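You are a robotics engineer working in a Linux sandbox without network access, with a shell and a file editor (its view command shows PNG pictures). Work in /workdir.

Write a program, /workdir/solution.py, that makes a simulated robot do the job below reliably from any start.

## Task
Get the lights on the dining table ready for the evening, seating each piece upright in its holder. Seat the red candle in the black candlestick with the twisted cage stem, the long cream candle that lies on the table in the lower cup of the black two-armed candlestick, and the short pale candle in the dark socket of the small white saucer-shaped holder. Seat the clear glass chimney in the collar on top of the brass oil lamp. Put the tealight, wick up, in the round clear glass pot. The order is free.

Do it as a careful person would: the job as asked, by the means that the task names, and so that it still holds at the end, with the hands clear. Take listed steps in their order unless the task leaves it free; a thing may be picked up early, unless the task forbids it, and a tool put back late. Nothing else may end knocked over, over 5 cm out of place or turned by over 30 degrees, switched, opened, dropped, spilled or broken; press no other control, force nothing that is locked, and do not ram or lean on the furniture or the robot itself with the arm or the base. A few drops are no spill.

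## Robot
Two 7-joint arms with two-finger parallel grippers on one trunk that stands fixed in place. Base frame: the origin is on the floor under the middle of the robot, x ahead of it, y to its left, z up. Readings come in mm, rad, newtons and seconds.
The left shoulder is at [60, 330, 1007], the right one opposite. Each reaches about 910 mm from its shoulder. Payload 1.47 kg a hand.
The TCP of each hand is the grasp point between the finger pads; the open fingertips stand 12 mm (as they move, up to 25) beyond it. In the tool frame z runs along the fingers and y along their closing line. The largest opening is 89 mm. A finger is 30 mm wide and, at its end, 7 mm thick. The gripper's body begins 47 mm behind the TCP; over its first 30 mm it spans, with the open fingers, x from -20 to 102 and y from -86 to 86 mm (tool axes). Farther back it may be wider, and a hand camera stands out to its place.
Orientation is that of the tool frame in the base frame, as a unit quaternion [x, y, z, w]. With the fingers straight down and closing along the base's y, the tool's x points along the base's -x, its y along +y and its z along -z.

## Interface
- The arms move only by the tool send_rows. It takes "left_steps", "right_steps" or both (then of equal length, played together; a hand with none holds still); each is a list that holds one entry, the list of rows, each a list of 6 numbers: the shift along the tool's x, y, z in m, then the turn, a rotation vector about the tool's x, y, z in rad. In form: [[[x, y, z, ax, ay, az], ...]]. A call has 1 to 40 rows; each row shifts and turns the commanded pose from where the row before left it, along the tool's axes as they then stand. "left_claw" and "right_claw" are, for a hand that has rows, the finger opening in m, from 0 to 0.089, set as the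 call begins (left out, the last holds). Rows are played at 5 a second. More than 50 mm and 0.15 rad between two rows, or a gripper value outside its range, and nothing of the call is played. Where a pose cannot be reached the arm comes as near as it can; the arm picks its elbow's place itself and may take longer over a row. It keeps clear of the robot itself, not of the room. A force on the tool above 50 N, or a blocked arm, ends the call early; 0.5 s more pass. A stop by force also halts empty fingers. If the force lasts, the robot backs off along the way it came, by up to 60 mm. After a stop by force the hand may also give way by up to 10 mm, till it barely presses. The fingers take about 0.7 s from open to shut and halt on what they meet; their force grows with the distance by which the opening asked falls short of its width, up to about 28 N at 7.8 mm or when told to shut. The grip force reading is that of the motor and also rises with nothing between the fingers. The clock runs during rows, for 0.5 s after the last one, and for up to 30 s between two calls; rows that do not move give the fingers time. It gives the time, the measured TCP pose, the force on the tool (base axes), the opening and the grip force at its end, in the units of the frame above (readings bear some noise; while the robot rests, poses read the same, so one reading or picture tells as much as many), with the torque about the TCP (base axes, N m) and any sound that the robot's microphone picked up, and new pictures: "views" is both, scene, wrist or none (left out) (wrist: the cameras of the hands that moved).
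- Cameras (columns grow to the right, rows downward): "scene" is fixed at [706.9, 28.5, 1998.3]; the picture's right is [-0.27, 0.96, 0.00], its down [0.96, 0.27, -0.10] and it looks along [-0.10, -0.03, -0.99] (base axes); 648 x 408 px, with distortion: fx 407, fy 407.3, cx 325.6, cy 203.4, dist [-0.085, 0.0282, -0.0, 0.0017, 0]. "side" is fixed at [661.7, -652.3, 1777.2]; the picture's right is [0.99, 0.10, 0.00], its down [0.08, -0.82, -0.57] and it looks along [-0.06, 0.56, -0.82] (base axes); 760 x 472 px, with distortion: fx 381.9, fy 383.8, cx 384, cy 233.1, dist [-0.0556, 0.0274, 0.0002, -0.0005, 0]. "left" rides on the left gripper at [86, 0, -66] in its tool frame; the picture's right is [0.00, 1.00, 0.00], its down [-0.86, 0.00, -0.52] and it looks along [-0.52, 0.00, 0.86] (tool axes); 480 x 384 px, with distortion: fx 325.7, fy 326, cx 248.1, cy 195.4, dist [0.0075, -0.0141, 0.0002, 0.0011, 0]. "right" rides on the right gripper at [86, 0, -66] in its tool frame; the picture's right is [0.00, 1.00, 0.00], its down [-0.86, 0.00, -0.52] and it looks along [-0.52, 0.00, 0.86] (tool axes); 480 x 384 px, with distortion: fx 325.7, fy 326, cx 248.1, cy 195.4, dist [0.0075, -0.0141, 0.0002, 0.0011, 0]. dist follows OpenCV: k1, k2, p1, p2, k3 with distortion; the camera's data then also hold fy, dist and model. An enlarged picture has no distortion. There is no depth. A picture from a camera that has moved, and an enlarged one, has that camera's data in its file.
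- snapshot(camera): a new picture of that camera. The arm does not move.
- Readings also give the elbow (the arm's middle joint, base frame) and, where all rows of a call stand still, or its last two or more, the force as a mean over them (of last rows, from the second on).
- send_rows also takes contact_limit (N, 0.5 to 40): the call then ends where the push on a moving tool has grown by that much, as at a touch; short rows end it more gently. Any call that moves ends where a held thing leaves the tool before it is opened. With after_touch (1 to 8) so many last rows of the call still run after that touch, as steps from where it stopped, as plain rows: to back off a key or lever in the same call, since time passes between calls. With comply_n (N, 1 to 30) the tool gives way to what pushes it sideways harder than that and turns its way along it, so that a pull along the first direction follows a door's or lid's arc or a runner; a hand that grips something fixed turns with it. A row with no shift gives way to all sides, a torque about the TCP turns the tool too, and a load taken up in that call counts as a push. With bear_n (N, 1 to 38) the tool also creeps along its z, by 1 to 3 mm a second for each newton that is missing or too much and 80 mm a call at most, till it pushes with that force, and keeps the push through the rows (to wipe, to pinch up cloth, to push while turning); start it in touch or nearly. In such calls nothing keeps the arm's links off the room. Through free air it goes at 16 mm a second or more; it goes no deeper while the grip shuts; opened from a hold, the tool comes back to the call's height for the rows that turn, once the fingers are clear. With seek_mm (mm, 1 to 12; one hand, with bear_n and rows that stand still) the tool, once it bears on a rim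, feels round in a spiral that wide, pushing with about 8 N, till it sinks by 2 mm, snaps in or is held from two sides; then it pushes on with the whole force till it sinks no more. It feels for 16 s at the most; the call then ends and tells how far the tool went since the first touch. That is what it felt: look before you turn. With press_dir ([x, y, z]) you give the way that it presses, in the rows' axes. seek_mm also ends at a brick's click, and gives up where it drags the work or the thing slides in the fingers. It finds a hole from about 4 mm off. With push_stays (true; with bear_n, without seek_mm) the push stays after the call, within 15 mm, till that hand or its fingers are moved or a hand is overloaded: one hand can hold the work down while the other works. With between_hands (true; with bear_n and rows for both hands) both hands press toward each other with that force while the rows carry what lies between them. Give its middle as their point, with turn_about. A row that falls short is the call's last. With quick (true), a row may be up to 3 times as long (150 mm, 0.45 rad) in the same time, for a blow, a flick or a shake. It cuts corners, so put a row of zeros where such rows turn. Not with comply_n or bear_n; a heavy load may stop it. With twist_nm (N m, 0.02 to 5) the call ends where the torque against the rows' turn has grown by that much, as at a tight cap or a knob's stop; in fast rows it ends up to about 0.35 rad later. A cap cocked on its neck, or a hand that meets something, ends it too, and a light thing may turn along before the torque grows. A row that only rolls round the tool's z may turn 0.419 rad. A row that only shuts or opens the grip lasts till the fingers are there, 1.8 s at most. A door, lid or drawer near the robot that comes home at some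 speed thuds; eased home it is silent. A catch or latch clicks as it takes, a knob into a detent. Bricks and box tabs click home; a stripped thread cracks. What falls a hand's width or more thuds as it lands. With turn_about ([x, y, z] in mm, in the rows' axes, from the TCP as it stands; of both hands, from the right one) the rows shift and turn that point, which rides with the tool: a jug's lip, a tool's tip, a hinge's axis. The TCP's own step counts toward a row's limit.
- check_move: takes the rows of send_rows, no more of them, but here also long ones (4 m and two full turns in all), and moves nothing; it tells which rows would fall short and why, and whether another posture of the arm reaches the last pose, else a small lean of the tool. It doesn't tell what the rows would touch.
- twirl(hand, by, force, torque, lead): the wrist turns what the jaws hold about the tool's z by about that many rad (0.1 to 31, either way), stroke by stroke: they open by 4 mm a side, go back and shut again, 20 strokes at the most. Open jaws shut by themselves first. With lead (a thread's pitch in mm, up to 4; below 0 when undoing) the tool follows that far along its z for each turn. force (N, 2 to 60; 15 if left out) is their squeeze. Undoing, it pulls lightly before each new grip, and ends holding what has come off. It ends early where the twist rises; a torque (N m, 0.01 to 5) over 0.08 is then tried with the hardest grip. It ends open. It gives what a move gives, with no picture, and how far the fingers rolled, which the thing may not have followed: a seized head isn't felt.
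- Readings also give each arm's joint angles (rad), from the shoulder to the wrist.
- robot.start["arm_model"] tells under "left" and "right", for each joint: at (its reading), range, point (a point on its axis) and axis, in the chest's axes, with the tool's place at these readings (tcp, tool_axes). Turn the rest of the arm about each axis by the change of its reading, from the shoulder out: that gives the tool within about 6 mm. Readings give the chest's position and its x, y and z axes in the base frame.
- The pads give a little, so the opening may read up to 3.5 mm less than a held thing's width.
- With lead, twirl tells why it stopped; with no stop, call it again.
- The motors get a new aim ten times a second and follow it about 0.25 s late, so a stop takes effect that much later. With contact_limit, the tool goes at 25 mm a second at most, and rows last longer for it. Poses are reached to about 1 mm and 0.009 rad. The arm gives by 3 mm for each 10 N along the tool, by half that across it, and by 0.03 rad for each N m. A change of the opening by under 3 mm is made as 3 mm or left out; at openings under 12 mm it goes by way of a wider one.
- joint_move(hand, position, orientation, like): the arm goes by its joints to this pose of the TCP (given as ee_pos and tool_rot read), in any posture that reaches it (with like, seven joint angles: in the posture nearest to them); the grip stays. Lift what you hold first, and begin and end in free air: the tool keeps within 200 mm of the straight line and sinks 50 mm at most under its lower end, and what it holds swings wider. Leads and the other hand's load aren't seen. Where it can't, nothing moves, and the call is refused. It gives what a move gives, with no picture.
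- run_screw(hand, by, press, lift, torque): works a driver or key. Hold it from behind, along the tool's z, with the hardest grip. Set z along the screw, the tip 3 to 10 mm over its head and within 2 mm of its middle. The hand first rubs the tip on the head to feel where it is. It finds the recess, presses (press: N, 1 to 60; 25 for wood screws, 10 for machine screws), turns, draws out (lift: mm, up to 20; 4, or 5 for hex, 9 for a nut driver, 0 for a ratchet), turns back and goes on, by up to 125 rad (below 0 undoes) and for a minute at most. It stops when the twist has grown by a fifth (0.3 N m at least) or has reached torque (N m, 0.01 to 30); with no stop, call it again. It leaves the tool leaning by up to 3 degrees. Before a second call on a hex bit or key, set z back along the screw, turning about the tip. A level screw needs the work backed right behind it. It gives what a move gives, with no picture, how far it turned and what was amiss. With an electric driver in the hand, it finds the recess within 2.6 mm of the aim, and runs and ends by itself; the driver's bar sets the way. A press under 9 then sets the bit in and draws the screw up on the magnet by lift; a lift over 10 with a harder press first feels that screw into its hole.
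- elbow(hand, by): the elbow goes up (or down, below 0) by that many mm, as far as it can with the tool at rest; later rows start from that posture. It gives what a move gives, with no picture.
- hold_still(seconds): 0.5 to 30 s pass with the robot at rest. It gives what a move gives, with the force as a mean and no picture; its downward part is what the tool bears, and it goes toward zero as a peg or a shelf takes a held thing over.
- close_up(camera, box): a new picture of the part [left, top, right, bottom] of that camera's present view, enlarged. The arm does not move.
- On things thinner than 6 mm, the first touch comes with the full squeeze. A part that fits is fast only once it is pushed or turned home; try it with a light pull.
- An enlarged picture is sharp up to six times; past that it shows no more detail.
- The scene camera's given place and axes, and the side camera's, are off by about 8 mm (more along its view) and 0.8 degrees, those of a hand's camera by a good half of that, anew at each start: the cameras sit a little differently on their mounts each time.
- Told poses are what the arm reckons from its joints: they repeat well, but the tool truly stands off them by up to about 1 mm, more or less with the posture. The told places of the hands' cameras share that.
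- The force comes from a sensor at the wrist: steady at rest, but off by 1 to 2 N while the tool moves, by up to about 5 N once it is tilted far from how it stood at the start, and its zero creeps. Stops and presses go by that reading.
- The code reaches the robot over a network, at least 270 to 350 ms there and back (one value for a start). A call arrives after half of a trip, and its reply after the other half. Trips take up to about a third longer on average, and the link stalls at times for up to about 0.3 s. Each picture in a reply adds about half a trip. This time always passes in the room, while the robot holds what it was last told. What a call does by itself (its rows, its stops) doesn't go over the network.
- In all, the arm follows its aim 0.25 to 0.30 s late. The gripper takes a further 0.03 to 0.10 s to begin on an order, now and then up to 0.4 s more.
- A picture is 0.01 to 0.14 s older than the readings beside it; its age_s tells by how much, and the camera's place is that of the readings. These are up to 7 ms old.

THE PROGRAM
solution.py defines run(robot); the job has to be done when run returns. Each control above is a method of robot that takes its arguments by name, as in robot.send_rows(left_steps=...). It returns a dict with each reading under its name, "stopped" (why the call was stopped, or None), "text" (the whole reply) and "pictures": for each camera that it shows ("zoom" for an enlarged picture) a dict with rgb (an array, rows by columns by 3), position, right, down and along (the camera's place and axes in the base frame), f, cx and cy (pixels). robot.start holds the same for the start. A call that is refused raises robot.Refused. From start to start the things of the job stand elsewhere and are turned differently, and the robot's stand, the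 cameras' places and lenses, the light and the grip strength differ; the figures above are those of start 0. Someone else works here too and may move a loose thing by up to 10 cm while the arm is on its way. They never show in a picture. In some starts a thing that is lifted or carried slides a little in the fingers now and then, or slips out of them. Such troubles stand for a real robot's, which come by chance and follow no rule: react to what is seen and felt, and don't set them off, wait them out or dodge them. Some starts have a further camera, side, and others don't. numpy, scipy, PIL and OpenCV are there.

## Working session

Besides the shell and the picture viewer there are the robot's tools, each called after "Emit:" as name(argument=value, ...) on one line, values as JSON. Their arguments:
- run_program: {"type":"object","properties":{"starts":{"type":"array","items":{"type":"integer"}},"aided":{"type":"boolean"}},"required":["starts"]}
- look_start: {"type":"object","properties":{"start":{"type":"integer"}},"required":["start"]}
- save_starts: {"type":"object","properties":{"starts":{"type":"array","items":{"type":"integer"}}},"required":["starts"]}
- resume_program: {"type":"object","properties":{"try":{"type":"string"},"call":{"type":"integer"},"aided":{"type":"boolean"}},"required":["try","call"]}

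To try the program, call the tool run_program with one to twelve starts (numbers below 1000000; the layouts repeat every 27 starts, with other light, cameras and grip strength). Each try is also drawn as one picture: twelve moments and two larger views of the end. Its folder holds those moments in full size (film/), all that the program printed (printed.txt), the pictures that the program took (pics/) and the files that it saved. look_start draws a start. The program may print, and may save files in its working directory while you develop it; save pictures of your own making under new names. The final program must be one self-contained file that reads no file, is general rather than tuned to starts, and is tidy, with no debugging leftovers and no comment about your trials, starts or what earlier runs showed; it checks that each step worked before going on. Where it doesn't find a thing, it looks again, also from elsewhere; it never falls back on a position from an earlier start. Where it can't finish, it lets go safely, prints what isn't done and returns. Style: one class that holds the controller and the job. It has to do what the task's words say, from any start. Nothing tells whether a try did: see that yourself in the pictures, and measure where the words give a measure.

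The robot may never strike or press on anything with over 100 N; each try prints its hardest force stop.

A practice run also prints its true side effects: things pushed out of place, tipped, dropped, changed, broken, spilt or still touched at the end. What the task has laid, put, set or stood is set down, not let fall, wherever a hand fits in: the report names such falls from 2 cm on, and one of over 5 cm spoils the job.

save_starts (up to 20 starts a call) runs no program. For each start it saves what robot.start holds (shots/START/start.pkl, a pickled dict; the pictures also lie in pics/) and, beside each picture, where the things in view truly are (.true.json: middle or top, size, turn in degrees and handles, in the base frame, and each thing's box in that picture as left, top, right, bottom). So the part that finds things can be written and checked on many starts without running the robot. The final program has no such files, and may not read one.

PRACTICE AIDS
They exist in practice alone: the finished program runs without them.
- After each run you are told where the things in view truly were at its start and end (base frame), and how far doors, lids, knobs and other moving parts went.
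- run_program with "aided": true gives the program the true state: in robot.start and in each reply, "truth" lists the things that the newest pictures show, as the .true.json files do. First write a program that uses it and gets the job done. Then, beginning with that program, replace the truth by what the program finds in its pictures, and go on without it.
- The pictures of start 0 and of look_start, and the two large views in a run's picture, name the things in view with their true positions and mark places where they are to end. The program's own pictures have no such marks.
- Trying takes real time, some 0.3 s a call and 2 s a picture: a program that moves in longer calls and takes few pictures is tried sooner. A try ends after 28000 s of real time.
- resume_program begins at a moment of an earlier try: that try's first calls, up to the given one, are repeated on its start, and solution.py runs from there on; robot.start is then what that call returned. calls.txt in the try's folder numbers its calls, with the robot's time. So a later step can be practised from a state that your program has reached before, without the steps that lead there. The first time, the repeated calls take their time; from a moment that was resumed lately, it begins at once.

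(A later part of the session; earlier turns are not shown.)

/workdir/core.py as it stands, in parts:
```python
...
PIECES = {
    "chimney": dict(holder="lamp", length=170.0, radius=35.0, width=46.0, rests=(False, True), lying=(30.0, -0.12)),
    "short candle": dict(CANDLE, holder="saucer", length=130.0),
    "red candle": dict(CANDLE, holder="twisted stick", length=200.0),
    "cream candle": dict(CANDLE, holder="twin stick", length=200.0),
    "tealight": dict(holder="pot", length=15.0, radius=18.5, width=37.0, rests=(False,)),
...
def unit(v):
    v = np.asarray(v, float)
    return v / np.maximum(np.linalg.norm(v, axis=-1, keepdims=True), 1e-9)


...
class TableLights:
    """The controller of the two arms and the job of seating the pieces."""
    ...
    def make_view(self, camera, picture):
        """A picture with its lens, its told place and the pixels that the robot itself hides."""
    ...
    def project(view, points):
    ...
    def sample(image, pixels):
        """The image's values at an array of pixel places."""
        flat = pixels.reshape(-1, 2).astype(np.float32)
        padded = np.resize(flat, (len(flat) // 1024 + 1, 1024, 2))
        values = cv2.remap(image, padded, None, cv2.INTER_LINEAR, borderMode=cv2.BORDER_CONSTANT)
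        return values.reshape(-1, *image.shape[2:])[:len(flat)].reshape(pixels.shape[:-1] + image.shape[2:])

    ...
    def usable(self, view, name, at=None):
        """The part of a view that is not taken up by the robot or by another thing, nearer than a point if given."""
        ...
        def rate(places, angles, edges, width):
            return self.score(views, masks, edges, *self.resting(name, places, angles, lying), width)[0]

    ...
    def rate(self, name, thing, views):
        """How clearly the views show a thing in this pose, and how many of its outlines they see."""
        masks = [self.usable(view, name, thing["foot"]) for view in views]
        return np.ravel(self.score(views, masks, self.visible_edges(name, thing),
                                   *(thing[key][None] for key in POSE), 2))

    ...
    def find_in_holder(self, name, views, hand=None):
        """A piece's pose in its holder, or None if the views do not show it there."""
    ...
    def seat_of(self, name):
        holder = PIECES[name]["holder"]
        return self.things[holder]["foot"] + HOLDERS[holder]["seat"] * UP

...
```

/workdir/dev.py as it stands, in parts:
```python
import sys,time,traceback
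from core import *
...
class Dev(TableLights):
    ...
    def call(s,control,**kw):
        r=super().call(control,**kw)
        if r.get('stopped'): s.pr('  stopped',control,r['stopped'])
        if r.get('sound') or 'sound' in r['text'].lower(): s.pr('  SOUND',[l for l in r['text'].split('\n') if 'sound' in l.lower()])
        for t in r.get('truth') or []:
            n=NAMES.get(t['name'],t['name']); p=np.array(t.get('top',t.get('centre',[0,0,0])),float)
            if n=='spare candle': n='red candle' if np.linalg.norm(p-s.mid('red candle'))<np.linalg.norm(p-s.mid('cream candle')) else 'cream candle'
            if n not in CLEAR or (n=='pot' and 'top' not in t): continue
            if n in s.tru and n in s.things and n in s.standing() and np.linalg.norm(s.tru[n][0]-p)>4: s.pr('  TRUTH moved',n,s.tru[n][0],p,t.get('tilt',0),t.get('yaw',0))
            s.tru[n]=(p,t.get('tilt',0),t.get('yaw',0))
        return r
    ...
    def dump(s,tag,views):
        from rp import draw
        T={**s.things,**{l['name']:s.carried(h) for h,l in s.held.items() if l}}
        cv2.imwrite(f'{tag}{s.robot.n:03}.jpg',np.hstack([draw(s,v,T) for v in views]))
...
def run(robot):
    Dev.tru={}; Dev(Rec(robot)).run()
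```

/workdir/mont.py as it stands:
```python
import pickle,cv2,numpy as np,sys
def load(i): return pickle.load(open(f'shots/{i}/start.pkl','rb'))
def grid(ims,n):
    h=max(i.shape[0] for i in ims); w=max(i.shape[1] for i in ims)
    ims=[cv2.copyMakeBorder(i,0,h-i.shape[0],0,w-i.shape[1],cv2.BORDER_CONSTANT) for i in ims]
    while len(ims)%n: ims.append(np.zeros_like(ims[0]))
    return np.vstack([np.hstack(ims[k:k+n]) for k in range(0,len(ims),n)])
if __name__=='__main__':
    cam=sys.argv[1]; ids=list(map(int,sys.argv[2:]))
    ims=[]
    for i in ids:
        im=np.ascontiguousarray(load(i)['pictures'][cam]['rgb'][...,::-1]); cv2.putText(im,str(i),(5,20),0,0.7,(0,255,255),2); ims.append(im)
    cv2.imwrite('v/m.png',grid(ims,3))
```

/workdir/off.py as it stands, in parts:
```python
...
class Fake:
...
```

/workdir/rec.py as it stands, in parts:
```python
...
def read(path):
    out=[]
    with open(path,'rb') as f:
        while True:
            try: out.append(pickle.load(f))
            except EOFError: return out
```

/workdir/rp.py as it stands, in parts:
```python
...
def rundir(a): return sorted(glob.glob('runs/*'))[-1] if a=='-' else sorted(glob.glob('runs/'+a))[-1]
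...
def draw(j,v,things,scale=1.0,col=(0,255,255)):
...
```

```bash
cd /workdir && cat rec.py rp.py showlog.py mj.py build.py off.py; ls runs; cat runs/013_start0/printed.txt | head -120
```

```text
import pickle
class Rec:
    """Wraps the robot and logs all calls."""
    def __init__(s,r): s._r=r; s.start=r.start; s.Refused=r.Refused; s._f=open('log.pkl','wb'); pickle.dump(('start',{},r.start),s._f); s._f.flush(); s.n=0
    def __getattr__(s,n):
        def f(**kw):
            try: rep=getattr(s._r,n)(**kw)
            except s._r.Refused as e:
                pickle.dump((n,kw,str(e)),s._f); s._f.flush(); s.n+=1; raise
            s.n+=1; pickle.dump((n,kw,rep),s._f); s._f.flush(); return rep
        return f
def read(path):
    out=[]
    with open(path,'rb') as f:
        while True:
            try: out.append(pickle.load(f))
            except EOFError: return out
import pickle,numpy as np,time,sys,glob,cv2
from rec import read
from core import *
from off import things_from, Fake
from mont import grid
np.set_printoptions(precision=2,suppress=True,linewidth=200)
def rundir(a): return sorted(glob.glob('runs/*'))[-1] if a=='-' else sorted(glob.glob('runs/'+a))[-1]
def views_of(run,upto=None,cls=TableLights):
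    L=read(rundir(run)+'/log.pkl'); j=cls(Fake(L[0][2])); views=[]
    for i,(n,k,r) in enumerate(L[1:upto],1):
        if not isinstance(r,dict): continue
        j.state.update(r)
        if n in('snapshot','close_up'):
            v=j.make_view(k['camera'],list(r['pictures'].values())[0]); v['i']=i; views.append(v)
    return j,views,L
def draw(j,v,things,scale=1.0,col=(0,255,255)):
    im=np.ascontiguousarray(v['rgb'][...,::-1].clip(0,255).astype(np.uint8)); im=cv2.resize(im,None,fx=scale,fy=scale,interpolation=cv2.INTER_CUBIC)
    for n,t in things.items():
        p,a,ok=j.outline(v,j.edges[n],t['foot'][None],t['axis'][None],t.get('way',UP)[None])
        p=p[0][ok[0]]; p=p[(p-v['at'])@v['axes'][:,2]>10]
        for q in j.project(v,p):
            q=((q+.5)*scale-.5).round().astype(int)
            if 0<=q[0]<im.shape[1] and 0<=q[1]<im.shape[0]: cv2.circle(im,tuple(map(int,q)),0 if scale<1.5 else 1,col,-1)
    return im
def calibrated(run):
    j,views,L=views_of(run); j.mounts,j.table,d=pickle.load(open(rundir(run)+'/cal.pkl','rb'))
    views=[j.corrected(v,j.mounts[v['camera']]+(d[k] if k<len(d) else 0)) for k,v in enumerate(views)]
    j.table_edge=j.find_table_edge(views[:12])
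    from tab import truth
    T=things_from(list(truth(int(run.split('start')[1]))[1].values()))
    return j,views,L,T
import cv2,numpy as np,sys,glob
from mont import grid
from rec import read
def rundir(a): return sorted(glob.glob('runs/*'))[-1] if a=='-' else glob.glob('runs/'+a+'*')[0]
if __name__=='__main__':
  L=read(rundir(sys.argv[1])+'/log.pkl'); ims=[]
  if len(sys.argv)==2: print([(i,k.get('camera')) for i,(n,k,r) in enumerate(L) if i and isinstance(r,dict) and r.get('pictures')]); sys.exit()
  for i in sys.argv[4:]:
    p=list(L[int(i)][2]['pictures'].values())[0]; im=p['rgb'][...,::-1]
    if p['down'][2]>0.2: im=im[::-1,::-1]
    im=cv2.resize(np.ascontiguousarray(im),None,fx=float(sys.argv[3]),fy=float(sys.argv[3]),interpolation=cv2.INTER_AREA); cv2.putText(im,i,(5,20),0,0.6,(0,255,255),1); ims.append(im)
  cv2.imwrite('v/m.png',grid(ims,int(sys.argv[2])))
import sys,glob,cv2
from mont import grid
from rp import rundir
fs=sorted(sum((glob.glob(rundir(sys.argv[1])+'/'+p+'.jpg') for p in sys.argv[3:]),[])); ims=[]
for f in fs:
    im=cv2.imread(f); cv2.putText(im,f.split('/')[-1][:-4],(5,20),0,0.6,(0,255,0),2); ims.append(im)
cv2.imwrite('v/m.png',grid(ims,int(sys.argv[2])))
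import glob
open('/workdir/core.py','w').write(''.join(open(f).read() for f in sorted(glob.glob('/workdir/src/*.py'))))
import pickle,numpy as np,time,sys
from tab import truth
import core
from core import *
NAMES={'twisted candlestick socket':'twisted stick','twin candlestick low socket':'twin stick','candle':'short candle','chamberstick socket':'saucer','lamp chimney':'chimney','lamp gallery':'lamp','tealight':'tealight','glass pot':'pot'}
def things_from(T):
    out={}; sp=sorted([t for t in T if t['name']=='spare candle'],key=lambda t:t['centre'][0])
    for t in T:
        n=NAMES.get(t['name']) or (('red candle' if t is sp[0] else 'cream candle') if t['name']=='spare candle' else None)
        if n is None or (n=='pot' and 'top' not in t): continue
        if 'top' in t: out[n]=dict(foot=np.array([*t['top'][:2],760.]),axis=UP.copy())
        else:
            a=np.array([0,1.,0]) if t['tilt']>45 else UP.copy()
            out[n]=dict(foot=np.array(t['centre'])-a*PIECES[n]['length']/2,axis=a)
            if t['tilt']<45: out[n]['foot'][2]=760
    if 'twin stick' in out: out['twin stick']['way']=unit([40,-36,0])
    return out
class Fake:
    Refused=ValueError
    def __init__(s,st): s.start=st
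def job(i):
    s,T=truth(i); j=TableLights(Fake(s)); j.things=things_from(list(T.values())); j.table_edge=j.things['lamp']['foot'][0]-240
    for h in HANDS: j.state[h+'_joint angles']=REST+[-.15,0,0,0,0,0,0]
    return j
if __name__=='__main__':
  for i in map(int,sys.argv[1:]):
    j=job(i); print('start',i)
    for n in PIECES:
        t=time.time(); p=j.plan_job(n)
        if p:
            s=j.plan_seating(p[1],j.load_in(n,j.grasp(n,p[2])),p[3])
            print(f'  {n:13}',round(p[0],2),p[1],np.degrees(p[2][0]).round(),p[2][1],np.degrees(p[2][2]).round(),p[3].round(1),'|',round(s[0],2),np.degrees(s[1]).round(),s[2].round(1),round(time.time()-t,1))
        else: print('  ',n,None,round(time.time()-t,1))
        j.things[n]=dict(foot=j.seat_of(n),axis=UP.copy())
003_start0
004_start0
005_start0
006_start0
007_start0
008_start0
008_start1
009_start2
009_start3
009_start4
009_start5
009_start6
009_start7
010_start0
011_start0
012_start0
013_start0
[30 48s] looked 758.4 516.0 missing []
[31 48s]   TRUTH moved red candle [ 660. -100.  770.] [580. -20. 770.] 90 180.0
[32 48s] direct chimney (np.float64(1.0), 'left')
[32 48s] take chimney left 42.0 120 -75.0 [-0.06  0.47  0.21  1.86  1.07  0.79  1.17]
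[37 84s]  relocate chimney False [0.89 2.3 ] (array([ 0.8, -0.8, -1.6]), 0)
[39 89s]  relocate chimney False [0.47 0.86] (array([ 0.7, -1.4, -1.6]), 0)
[43 100s]  took True 45.1
[48 104s]  relocate lamp False [0.64 2.33] (array([ 1.3, -0. , -1.6]), 0)
[52 113s]  measure True [ 0. -3. -0.] [-0.24  1.53  0.01  0.   -0.    0.18 -1.41 -0.26 -0.28  0.01] [0.45 0.44] 0.43 | off [ 0.56  1.32 40.61] err (array([ 0.7,  0.6, -2.3]), 0) (array([-0.1, -0.3, -1.9]), 0)
[55 115s]  measure True [-3.   -3.   -0.03] [-0.09  1.69  0.   -0.04 -0.    0.18  1.17 -0.09  1.56 -0.01] [0.53 0.36] 0.52 | off [-0.95 -1.12 27.06] err (array([-0.1,  0.8,  0.7]), 0) (array([ 1.1, -0.4, -0.3]), 0)
[57 125s]   stopped send_rows stopped in row 30 (left hand): the force on the tool changed by as much as was asked; the commanded pose now lies on the row's line, as far along as the tool got
[57 125s]  lower 2.4 [-0.2, -0.1, 0.5]
[63 131s]  confirm chimney True [0.49 2.79] [ 1.21 -1.75 -2.06] [0.02 0.01 1.  ] (array([ 1.9, -0.6, -2.4]), 0)
[65 131s] direct short candle (np.float64(1.67), 'left')
[66 136s] take short candle left 28.0 75 0.0 [-0.37  0.55  0.15  1.87  0.51  0.91 -2.16]
[71 143s]  relocate short candle False [0.95 1.71] (array([ 0.7,  0.3, -0.6]), 90)
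[73 148s]  relocate short candle False [0.82 1.  ] (array([ 0.8,  0.5, -0.6]), 90)
[77 157s]  took True 22.0
[82 163s]  relocate saucer False [0.94 2.53] (array([ 1.7, -0.1, -1.6]), 0)
[87 176s]  measure True [ 0.  0. -0.] [-2.2   0.16 -0.   -0.02 -0.    0.16  0.28 -0.7   0.87 -0.02] [0.64 0.65] 0.88 | off [ 0.1  -0.04 53.39] err (array([ 1.9, -0.7,  2.6]), 0) (array([ 2. , -0.8, -0.7]), 0)
[90 178s]  measure True [ 6.  0. -0.] [-3.27  0.9   0.    0.05  0.   -0.02  0.02 -0.31  1.23  0.01] [0.64 0.68] 0.93 | off [ 0.43 -0.49 28.01] err (array([ 2.2, -0.5, -0.5]), 0) (array([ 2. , -1.1,  0.5]), 0)
[92 189s]   stopped send_rows stopped in row 36 (left hand): the force on the tool changed by as much as was asked; the commanded pose now lies on the row's line, as far along as the tool got
[92 189s]  lower -0.7 [-0.1, 0.2, -0.2]
[98 194s]  confirm short candle False
short candle: the short candle is not seen in its holder
[181 346s] looked 758.4 516.0 missing ['short candle']
short candle: it or its holder is not to be found
[183 346s] direct red candle (np.float64(1.23), 'left')
[183 346s] take red candle left 35.0 75 0.0 [ 0.35  0.66  0.17  1.77  0.85  0.6  -1.79]
[188 360s]  relocate red candle False [0.92 1.53] (array([ 0.6,  0.2, -0.6]), 90)
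[190 365s]  relocate red candle False [1.   0.66] (array([ 0.5,  0.3, -0.6]), 90)
[194 374s]  took True 22.0
[200 379s]  relocate twisted stick False [0.61 1.82] (array([ 2. ,  0.8, -1.6]), 0)
[204 387s]  measure True [ 3.  0. -0.] [-0.    0.29  0.   -0.    0.    0.06 -0.66  0.3   2.17  0.01] [0.53 0.73] 1.0 | off [ 0.65 -0.25 40.05] err (array([ 1.3,  1.8, -2.4]), 0) (array([1.3, 1. , 0.6]), 0)
[207 390s]  measure True [ 0. -3. -0.] [-0.68  2.86  0.    0.01  0.    0.    0.13 -0.24  0.2  -0.  ] [0.56 0.74] 1.0 | off [-0.57 -0.02 25.78] err (array([ 1.4,  0.8, -1.5]), 0) (array([1.5, 0.8, 0.8]), 0)
[209 399s]  lower -2.5 [-0.1, -0.2, 0.7]
[215 404s]  confirm red candle True [0.92 2.  ] [-2.17 -3.13 -3.2 ] [-0.02 -0.05  1.  ] (array([-4.5, -6.8, -2.6]), 0)
[217 404s] direct cream candle None
[217 404s] relay (np.float64(1.92), 'right')
[218 410s] take cream candle right -20.0 70.0 0.0 [0.21 0.71 0.01 1.59 0.46 0.82 1.47]
[224 418s]  relocate cream candle False [0.69 1.94] (array([-0.7, -0.6, -0.6]), 90)
cream candle: the cream candle is no longer where it was
[307 576s] looked 758.4 516.0 missing ['short candle']
[309 576s] direct cream candle None
[309 576s] relay (np.float64(1.92), 'right')
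[309 576s] take cream candle right -20.0 70.0 0.0 [0.21 0.71 0.01 1.59 0.46 0.82 1.47]
[314 593s]  relocate cream candle False [0.67 1.94] (array([-0.9, -0.8, -0.6]), 90)
cream candle: the cream candle is no longer where it was
[397 749s] looked 758.4 516.0 missing ['short candle']
[399 749s] direct cream candle None
[399 749s] relay (np.float64(1.92), 'right')
[399 749s] take cream candle right -20.0 70.0 0.0 [0.21 0.71 0.01 1.59 0.46 0.82 1.47]
[404 766s]  relocate cream candle False [0.68 1.94] (array([-0.9, -0.7, -0.6]), 90)
cream candle: the cream candle is no longer where it was
[487 922s] looked 758.4 516.0 missing ['short candle']
[489 922s] direct cream candle None
[489 922s] relay (np.float64(1.92), 'right')
[489 922s] take cream candle right -20.0 70.0 0.0 [0.21 0.71 0.01 1.59 0.46 0.82 1.47]
[494 939s]  relocate cream candle False [0.69 1.94] (array([-0.8, -0.7, -0.6]), 90)
cream candle: the cream candle is no longer where it was
[577 1098s] looked 758.4 516.0 missing ['short candle']
[579 1098s] direct cream candle None
[579 1098s] relay (np.float64(1.92), 'right')
[579 1098s] take cream candle right -20.0 70.0 0.0 [0.21 0.71 0.01 1.59 0.46 0.82 1.47]
[584 1115s]  relocate cream candle False [0.69 1.97] (array([-0.8, -0.7, -0.6]), 90)
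cream candle: the cream candle is no longer where it was
[667 1271s] looked 758.4 516.0 missing ['short candle']
[669 1271s] direct cream candle None
[669 1271s] relay (np.float64(1.92), 'right')
[669 1271s] take cream candle right -20.0 70.0 0.0 [0.21 0.71 0.01 1.59 0.46 0.82 1.47]
[674 1288s]  relocate cream candle False [0.68 1.94] (array([-0.9, -0.7, -0.6]), 90)
cream candle: the cream candle is no longer where it was
[678 1292s] direct tealight (np.float64(2.13), 'right')
[678 1292s] take tealight right 60.0 5 -15.0 [-0.1   0.79 -0.08  1.65 -0.03  0.18  0.15]
[683 1299s]  relocate tealight False [0.93 1.05] (array([ 1.3, -0.4, -1.1]), 0)
[685 1303s]  relocate tealight False [1. 1.] (array([-0.3, -2.1, -1.1]), 0)
[689 1312s]  took True 36.4
[694 1314s]  relocate pot False [0.66 2.1 ] (array([ 0.1, -1. , -1.6]), 0)
[696 1320s]  relocate pot False [0.67 0.43] (array([-0.9, -1.1, -1.6]), 0)
[698 1329s]   stopped send_rows stopped in row 34 (right hand): the force on the tool changed by as much as was asked; the commanded pose now lies on the row's line, as far along as the tool got
[698 1329s]  lower 25.6 [-0.5, -0.9, -1.2]
[700 1332s]   TRUTH moved tealight [ 871. -274.  805.] [ 864. -266.  775.] 0 10.0
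[704 1335s]  confirm tealight True [1. 1.] [3. 9. 0.] [0. 0. 1.] (array([ 0.1, -0.1, -1.1]), 0)
Not done: ['short candle', 'cream candle']
```

View /workdir/start0/pics/000_side.png

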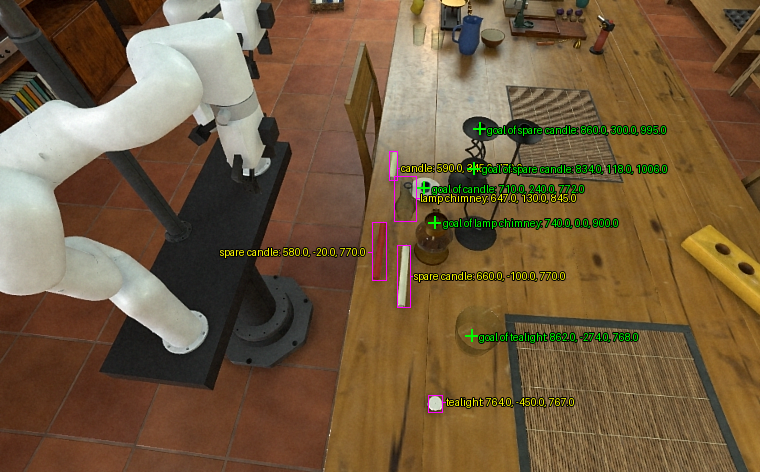

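```bash
cd /workdir && python3 showlog.py 013 | tr ')' '\n' | tr -d '\n' | cut -c1-900; echo; python3 - <<'E'
from rec import read
L=read('runs/013_start0/log.pkl')
for i in list(range(88,100))+list(range(218,229)):
    n,k,r=L[i]; print(i,n,{a:(b if a not in('left_steps','right_steps') else len(b[0])) for a,b in k.items() if a not in ('like','orientation')})
E
```

```text
[(5, 'left', (7, 'left', (9, 'left', (11, 'left', (13, 'left', (18, 'right', (20, 'right', (22, 'right', (24, 'right', (26, 'right', (29, 'scene', (30, 'scene', (31, 'scene', (32, 'scene', (35, 'scene', (36, 'scene', (37, 'left', (39, 'left', (46, 'scene', (47, 'scene', (48, 'left', (51, 'left', (52, 'right', (54, 'left', (55, 'right', (61, 'right', (62, 'scene', (63, 'scene', (64, 'scene', (65, 'scene', (69, 'scene', (70, 'scene', (71, 'left', (73, 'left', (80, 'scene', (81, 'scene', (82, 'left', (86, 'left', (87, 'right', (89, 'left', (90, 'right', (96, 'right', (97, 'scene', (98, 'scene', (104, 'left', (106, 'left', (108, 'left', (110, 'left', (112, 'left', (117, 'right', (119, 'right', (121, 'right', (123, 'right', (125, 'right', (128, 'scene', (129, 'scene', (132, 'left', (134, 'left', (136, 'left', (138, 'left', (140, 'left', (144, 'right', (146, 'right', (148, 'right', (150, 'righ

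88 send_rows {'left_steps': 5, 'contact_limit': 8}
89 snapshot {'camera': 'left'}
90 close_up {'camera': 'right', 'box': [162, 54, 340, 320]}
91 send_rows {'left_steps': 2, 'contact_limit': 8}
92 send_rows {'left_steps': 37, 'contact_limit': 3}
93 send_rows {'left_steps': 1}
94 send_rows {'left_steps': 3, 'left_claw': 0.04}
95 send_rows {'left_steps': 11}
96 close_up {'camera': 'right', 'box': [160, 56, 339, 322]}
97 close_up {'camera': 'scene', 'box': [96, 117, 356, 349]}
98 close_up {'camera': 'scene', 'box': [249, 158, 511, 393]}
99 joint_move {'hand': 'left', 'position': [341.00713543191944, 372.4355262523136, 1416.0452067092976]}
218 joint_move {'hand': 'left', 'position': [341.0844182813772, 372.3940693436685, 1416.0924046157966]}
219 send_rows {'right_steps': 3, 'right_claw': 0.044}
220 joint_move {'hand': 'right', 'position': [793.569416297193, -102.07442804456866, 1137.9274583974693]}
221 joint_move {'hand': 'right', 'position': [661.0605101018722, -148.97498674475435, 878.2382642009616]}
222 close_up {'camera': 'scene', 'box': [96, 117, 356, 349]}
223 close_up {'camera': 'scene', 'box': [249, 158, 511, 393]}
224 snapshot {'camera': 'right'}
225 send_rows {'right_steps': 5, 'contact_limit': 8}
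226 snapshot {'camera': 'right'}
227 joint_move {'hand': 'right', 'position': [340.6113537149772, -372.4142570780237, 1415.9923828823255]}
228 send_rows {'left_steps': 3, 'left_claw': 0.089}
```

```bash
cd /workdir && python3 showlog.py 013 3 1.0 224 226 96 71 73 90
```

```text
(no output)
```

View /workdir/v/m.png

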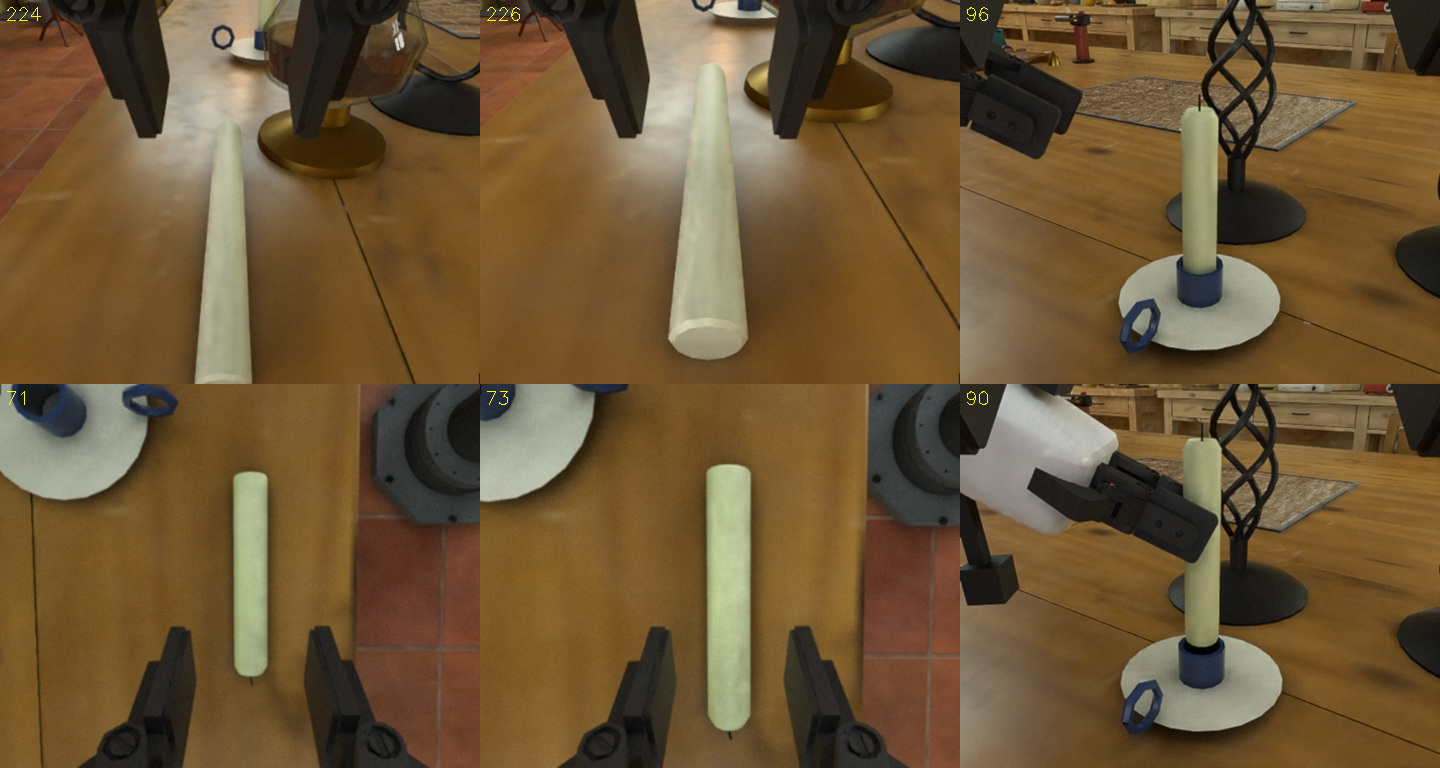

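```bash
cd /workdir && df -h . | tail -1; du -sh runs; cat > replay.py <<'E'
"""Replays a logged try through the current code as long as the calls agree; stops at a call number."""
import sys,pickle,numpy as np,cv2,glob,os
from rec import read
from rp import rundir
class Stop(BaseException): pass
class Replay:
    Refused=ValueError
    def __init__(s,L,upto): s.L=L; s.start=L[0][2]; s.n=0; s.upto=upto
    def __getattr__(s,n):
        def f(**kw):
            if s.n>=s.upto or s.n+1>=len(s.L): raise Stop()
            s.n+=1; m,k,r=s.L[s.n]
            if m!=n: print('diverged at',s.n,m,n); raise Stop()
            if not isinstance(r,dict): raise ValueError(r)
            return r
        return f
KEYS=('things','held','mounts','bias','table','table_edge','seated','setbacks')
def load(run):
    from off import Fake
    import core
    d=rundir(run); L=read(d+'/log.pkl'); S=dict(read(d+'/states.pkl'))
    def at(i):
        """the job as it was just after call i"""
        j=core.TableLights(Fake(L[0][2]))
        for n,k,r in L[1:i+1]:
            if isinstance(r,dict): j.state.update(r)
        for k,v in pickle.loads(S[i]).items(): setattr(j,k,v)
        return j
    def view(i):
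        j=at(i); v=j.make_view(L[i][1]['camera'],list(L[i][2]['pictures'].values())[0]); v['i']=i
        if v['camera'] in core.HANDS: j.note_bias(v) if hasattr(j,'note_bias') else None
        return v
    return L,at,view
if __name__=='__main__':
    import dev
    d=rundir(sys.argv[1]); L=read(d+'/log.pkl'); os.chdir(d); dev.Dev.dump=lambda *a:None
    try: dev.Dev(Replay(L,int(sys.argv[2]))).run()
    except Stop: pass
E
python3 - <<'E'
import re
s=open('/workdir/dev.py').read()
s=s.replace("""        r=super().call(control,**kw)
""","""        if not hasattr(s,'sf'): s.sf=open('states.pkl','wb')
        pickle.dump((s.robot.n+1,pickle.dumps({k:getattr(s,k) for k in ('things','held','mounts','bias','table','table_edge','seated','setbacks')})),s.sf); s.sf.flush()
        r=super().call(control,**kw)
""").replace("import sys,time,traceback","import sys,time,traceback,pickle")
open('/workdir/dev.py','w').write(s)
E
time python3 replay.py 013_start0 230 | tail -5
```

```text
/dev/vda        252G  2.3G   79G   3% /
662M	runs
[217 404s] direct cream candle None
[217 404s] relay (np.float64(1.92), 'right')
[218 410s] take cream candle right -20.0 70.0 0.0 [0.21 0.71 0.01 1.59 0.46 0.82 1.47]
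[224 418s]  relocate cream candle False [0.69 1.94] (array([-0.7, -0.6, -0.6]), 90)
cream candle: the cream candle is no longer where it was
real	1m41.878s
user	1m42.097s
sys	0m1.316s
```

```bash
cd /workdir && cat > t10.py <<'E'
from replay import *
from rp import *
L,at,view=load('013_start0')
j=at(98); V=[view(i) for i in (96,97,98)]
n='short candle'
print(j.things[n], j.seat_of(n))
for v in V: print(j.rate(n,j.things[n],[v]))
print(j.find_in_holder(n,V), j.find_in_holder(n,V[:1]))
ims=[draw(j,v,j.things,1) for v in V]
m=j.usable(V[0],n,j.seat_of(n)); ims.append(np.dstack([m*255]*3).astype(np.uint8))
cv2.imwrite('v/m.png',grid(ims,2))
E
python3 t10.py
```

```text
{'foot': array([712.  , 238.87, 772.49]), 'axis': array([0., 0., 1.]), 'way': array([0., 0., 1.])} [712.   238.87 772.49]
[0.52 1.  ]
[0.2 1. ]
[0.16 1.  ]
None {'foot': array([711.26, 239.56, 771.91]), 'axis': array([-0.12, -0.08,  0.99]), 'way': array([ 0.01, -0.01,  1.  ])}
```

View /workdir/v/m.png

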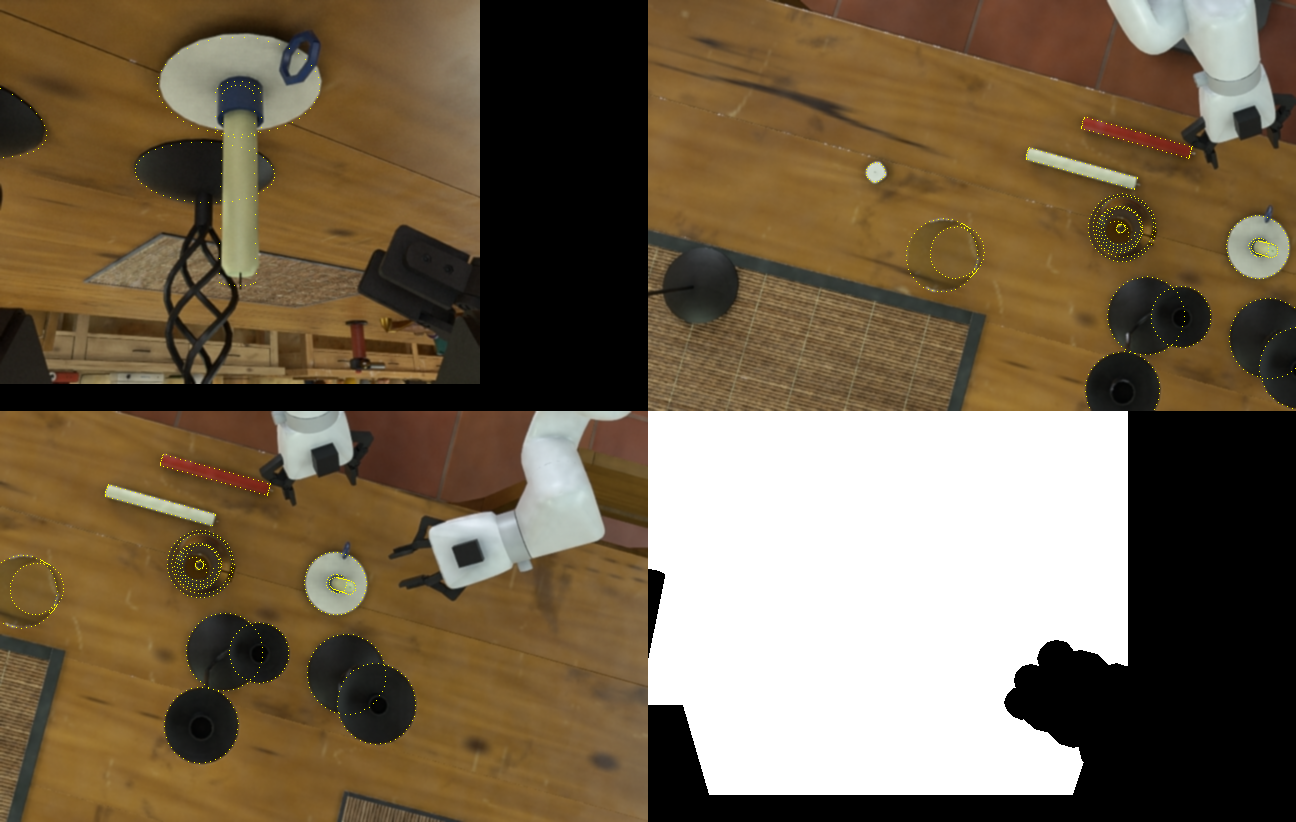

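```bash
cd /workdir && cat > t11.py <<'E'
from replay import *
from rp import *
L,at,view=load('013_start0')
def rect(j,v,t,Ln):
    ax=t['axis']; c=t['foot']+ax*Ln/2; ac=unit(np.cross(ax,v['at']-c))
    a=np.arange(-15,Ln+20,0.2); b=np.arange(-18,18,0.2)
    P=t['foot']+a[None,:,None]*ax+b[:,None,None]*ac
    im=j.sample(v['rgb'],j.project(v,P))[...,::-1].clip(0,255).astype(np.uint8).copy()
    for k in range(-10,int(Ln)+20,10):
        x=int((k+15)/0.2); cv2.line(im,(x,0),(x,12),(0,255,255),1); cv2.putText(im,str(k),(x+2,22),0,0.35,(0,255,255),1)
    for k in(-10,10): y=int((k+18)/.2); cv2.line(im,(0,y),(12,y),(0,255,255),1)
    return im
ims=[]
for i,n,tr in((71,'short candle',(590,345)),(73,'short candle',(590,345)),(188,'red candle',(580,-20)),(190,'red candle',(580,-20))):
    j=at(i+1); t=j.things[n]; Ln=PIECES[n]['length']; print(t); ims.append(rect(j,view(i),t,Ln))
j=at(96); ims.append(rect(j,view(96),j.things['short candle'],130))
j=at(215); ims.append(rect(j,view(213),j.things['red candle'],200))
W=max(i.shape[1] for i in ims); cv2.imwrite('v/m.png',np.vstack([np.pad(i,((0,2),(0,W-i.shape[1]),(0,0))) for i in ims]))
E
python3 t11.py
```

```text
{'foot': array([590.73, 280.32, 769.38]), 'axis': array([-0.,  1.,  0.]), 'way': array([-0.,  1.,  0.])}
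{'foot': array([590.67, 280.46, 769.38]), 'axis': array([0., 1., 0.]), 'way': array([0., 1., 0.])}
{'foot': array([ 580.69, -119.83,  769.38]), 'axis': array([-0.,  1.,  0.]), 'way': array([-0.,  1.,  0.])}
{'foot': array([ 580.6 , -119.74,  769.38]), 'axis': array([-0.,  1.,  0.]), 'way': array([-0.,  1.,  0.])}
```

View /workdir/v/m.png

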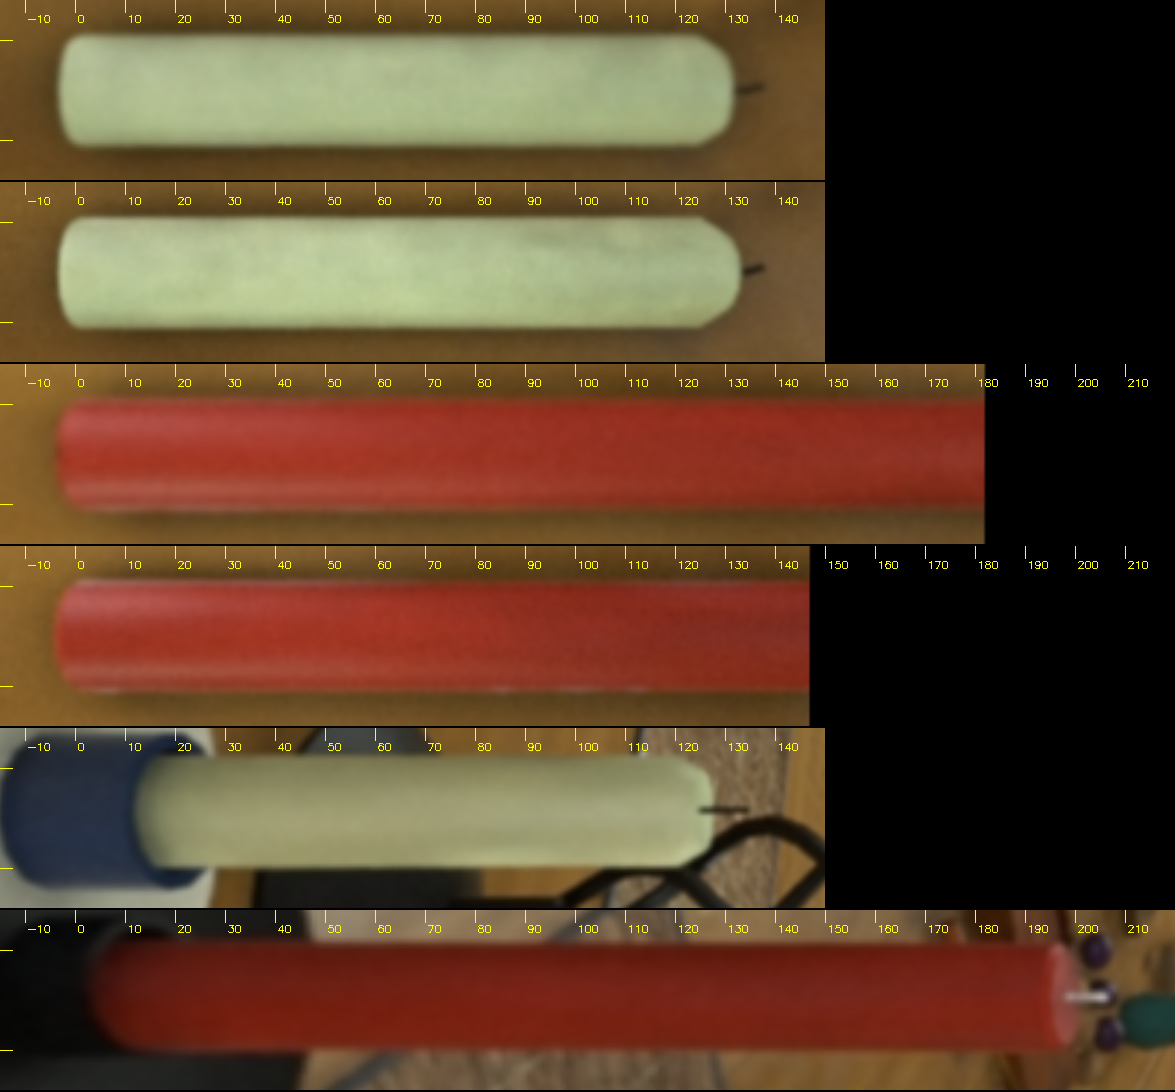

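```bash
cd /workdir && python3 - <<'E'
from rec import read
L=read('runs/013_start0/log.pkl')
for t in L[703][2]['truth']+L[704][2]['truth']: print({k:v for k,v in t.items() if k not in('box','boxes')})
for i in (57,92,209,698): print(L[i][2]['text'][:700],'\n')
E
```

```text
{'name': 'spare candle', 'centre': [862.0, 300.0, 1095.0], 'size': [22.0, 19.0, 200.0], 'yaw': 96.0, 'tilt': 0, 'foot_top_z': [995.0, 1195.0]}
{'name': 'twisted candlestick socket', 'top': [860.0, 300.0, 995.0], 'size': [26.0, 26.0], 'yaw': 180.0}
{'name': 'spare candle', 'centre': [660.0, -100.0, 770.0], 'size': [22.0, 19.0, 200.0], 'yaw': 180.0, 'tilt': 90, 'foot_top_z': [760.0, 779.0]}
{'name': 'twin candlestick low socket', 'top': [834.0, 118.0, 1006.0], 'size': [26.0, 26.0], 'yaw': 180.0}
{'name': 'candle', 'centre': [710.0, 239.0, 837.0], 'size': [22.0, 21.0, 130.0], 'yaw': 34.0, 'tilt': 0, 'foot_top_z': [772.0, 902.0]}
{'name': 'chamberstick socket', 'top': [710.0, 240.0, 772.0], 'size': [26.0, 26.0], 'yaw': 120.0}
{'name': 'lamp chimney', 'centre': [742.0, -1.0, 985.0], 'size': [54.0, 54.0, 170.0], 'yaw': -28.0, 'tilt': 0, 'foot_top_z': [900.0, 1070.0]}
{'name': 'lamp gallery', 'top': [740.0, 0.0, 900.0], 'size': [62.0, 62.0], 'yaw': 180.0}
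{'name': 'tealight', 'centre': [864.0, -266.0, 775.0], 'size': [37.0, 37.0, 15.0], 'yaw': 10.0, 'tilt': 0, 'foot_top_z': [768.0, 783.0]}
{'name': 'glass pot', 'top': [861.0, -274.0, 768.0], 'size': [69.0, 69.0], 'yaw': 130.0}
{'name': 'glass pot', 'centre': [861.0, -274.0, 805.0], 'size': [120.0, 104.0, 90.0], 'yaw': 130.0, 'tilt': 0, 'foot_top_z': [760.0, 850.0]}
{'name': 'oil lamp', 'centre': [740.0, 0.0, 841.0], 'size': [112.0, 107.0, 162.0], 'yaw': 180.0, 'tilt': 0, 'foot_top_z': [760.0, 922.0]}
{'name': 'lamp wick wheel', 'centre': [740.0, 52.0, 888.0], 'handles': [[740.0, 52.0, 888.0]], 'moves': 'turns', 'axis': [0.0, -1.0, 0.0], 'pivot': [740.0, 0.0, 888.0], 'now': 0.0, 'shut_open': [0.0, 90.0]}
{'name': 'twin candlestick', 'centre': [872.0, 85.0, 985.0], 'size': [153.0, 139.0, 450.0], 'yaw': 180.0, 'tilt': 0, 'foot_top_z': [760.0, 1210.0]}
{'name': 'spare candle', 'centre': [862.0, 300.0, 1095.0], 'size': [22.0, 19.0, 200.0], 'yaw': 96.0, 'tilt': 0, 'foot_top_z': [995.0, 1195.0]}
{'name': 'twisted candlestick socket', 'top': [860.0, 300.0, 995.0], 'size': [26.0, 26.0], 'yaw': 180.0}
{'name': 'spare candle', 'centre': [660.0, -100.0, 770.0], 'size': [22.0, 19.0, 200.0], 'yaw': 180.0, 'tilt': 90, 'foot_top_z': [760.0, 779.0]}
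{'name': 'twin candlestick low socket', 'top': [834.0, 118.0, 1006.0], 'size': [26.0, 26.0], 'yaw': 180.0}
{'name': 'candle', 'centre': [710.0, 239.0, 837.0], 'size': [22.0, 21.0, 130.0], 'yaw': 34.0, 'tilt': 0, 'foot_top_z': [772.0, 902.0]}
{'name': 'chamberstick socket', 'top': [710.0, 240.0, 772.0], 'size': [26.0, 26.0], 'yaw': 120.0}
{'name': 'lamp chimney', 'centre': [742.0, -1.0, 985.0], 'size': [54.0, 54.0, 170.0], 'yaw': -28.0, 'tilt': 0, 'foot_top_z': [900.0, 1070.0]}
{'name': 'lamp gallery', 'top': [740.0, 0.0, 900.0], 'size': [62.0, 62.0], 'yaw': 180.0}
{'name': 'tealight', 'centre': [864.0, -266.0, 775.0], 'size': [37.0, 37.0, 15.0], 'yaw': 10.0, 'tilt': 0, 'foot_top_z': [768.0, 783.0]}
{'name': 'glass pot', 'top': [861.0, -274.0, 768.0], 'size': [69.0, 69.0], 'yaw': 130.0}
{'name': 'glass pot', 'centre': [861.0, -274.0, 805.0], 'size': [120.0, 104.0, 90.0], 'yaw': 130.0, 'tilt': 0, 'foot_top_z': [760.0, 850.0]}
{'name': 'oil lamp', 'centre': [740.0, 0.0, 841.0], 'size': [112.0, 107.0, 162.0], 'yaw': 180.0, 'tilt': 0, 'foot_top_z': [760.0, 922.0]}
{'name': 'lamp wick wheel', 'centre': [740.0, 52.0, 888.0], 'handles': [[740.0, 52.0, 888.0]], 'moves': 'turns', 'axis': [0.0, -1.0, 0.0], 'pivot': [740.0, 0.0, 888.0], 'now': 0.0, 'shut_open': [0.0, 90.0]}
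{'name': 'twin candlestick', 'centre': [872.0, 85.0, 985.0], 'size': [153.0, 139.0, 450.0], 'yaw': 180.0, 'tilt': 0, 'foot_top_z': [760.0, 1210.0]}
t: 125.0
left_ee_pos: [740.8, -0.9, 1022.5]
left_tool_rot: [0.387, 0.829, -0.169, 0.366]
left_contact_force: [-0.2, -0.1, 0.5]
left_wrist_torque: [0.0, -0.05, 0.03]
left_finger_gap: 45.1
left_gripper_force: 27.9
left_joint angles: [0.258, 0.548, 0.195, 1.468, 0.609, 0.449, 2.194]
left_elbow: [247.1, 269.9, 1230.0]
right_ee_pos: [611.9, -108.8, 1081.8]
right_tool_rot: [-0.326, 0.891, 0.107, 0.297]
right_contact_force: [-0.2, -0.2, 0.6]
right_wrist_torque: [-0.01, 0.01, -0.01]
right_finger_gap: 88.9
right_gripper_force: 0.1
right_joint angles: [0.037, -0.017, 0.295, 1.977, 0.394, 0.607, 2.515]
right_elbow: [104.1, -313.0, 1300.8]
left joints allow a turn about the tool's z of: [6.283, -1.047]
 

t: 188.8
left_ee_pos: [700.1, 255.3, 857.9]
left_tool_rot: [0.4, 0.758, -0.244, 0.454]
left_contact_force: [-0.1, 0.2, -0.2]
left_wrist_torque: [-0.01, -0.02, 0.01]
left_finger_gap: 22.0
left_gripper_force: 28.2
left_joint angles: [-0.215, 0.579, 0.124, 1.847, 1.522, 0.85, 0.852]
left_elbow: [261.0, 367.1, 1224.1]
right_ee_pos: [571.6, 145.0, 966.0]
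right_tool_rot: [-0.279, 0.907, 0.093, 0.302]
right_contact_force: [-0.1, 0.1, 0.2]
right_wrist_torque: [-0.01, 0.01, -0.02]
right_finger_gap: 88.9
right_gripper_force: 0.1
right_joint angles: [0.527, 0.431, 0.25, 1.747, -0.506, 0.374, -2.599]
right_elbow: [199.1, -234.0, 1251.9]
left joints allow a turn about the tool's z of: [3.84, -2.094]
ches 

t: 398.8
left_ee_pos: [842.0, 298.1, 1084.4]
left_tool_rot: [-0.043, 0.884, 0.024, 0.465]
left_contact_force: [-0.1, -0.2, 0.7]
left_wrist_torque: [0.08, 0.09, 0.0]
left_finger_gap: 22.0
left_gripper_force: 27.5
left_joint angles: [0.012, 0.532, 0.023, 1.436, -0.513, 0.236, -2.58]
left_elbow: [254.1, 325.9, 1233.0]
right_ee_pos: [752.5, 56.8, 1209.6]
right_tool_rot: [0.612, 0.399, 0.573, -0.372]
right_contact_force: [0.3, -0.6, 0.1]
right_wrist_torque: [0.01, 0.02, 0.05]
right_finger_gap: 88.9
right_gripper_force: 0.1
right_joint angles: [0.215, 0.607, 0.234, 1.141, 1.52, 0.724, -1.744]
right_elbow: [261.9, -274.0, 1218.1]
left joints allow a turn about the tool's z of: [0.698, -6.283]
chest 

t: 1329.1
left_ee_pos: [340.5, 372.8, 1415.8]
left_tool_rot: [0.896, -0.336, 0.256, -0.14]
left_contact_force: [0.2, -0.5, 0.0]
left_wrist_torque: [0.09, 0.08, 0.02]
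left_finger_gap: 88.9
left_gripper_force: 0.0
left_joint angles: [-0.12, -0.552, -0.012, 1.351, -0.014, 1.751, -0.857]
left_elbow: [-48.1, 318.0, 1284.1]
right_ee_pos: [869.0, -274.4, 824.1]
right_tool_rot: [0.965, 0.032, 0.261, -0.01]
right_contact_force: [-0.5, -0.9, -1.2]
right_wrist_torque: [0.1, -0.14, 0.05]
right_finger_gap: 36.4
right_gripper_force: 27.2
right_joint angles: [0.045, 1.084, 0.04, 0.995, -0.052, 0.534, 0.024]
right_elbow: [343.0, -315.0, 1097.9]
right joints allow a turn about the tool's z of: [3.316, -3.491 
```

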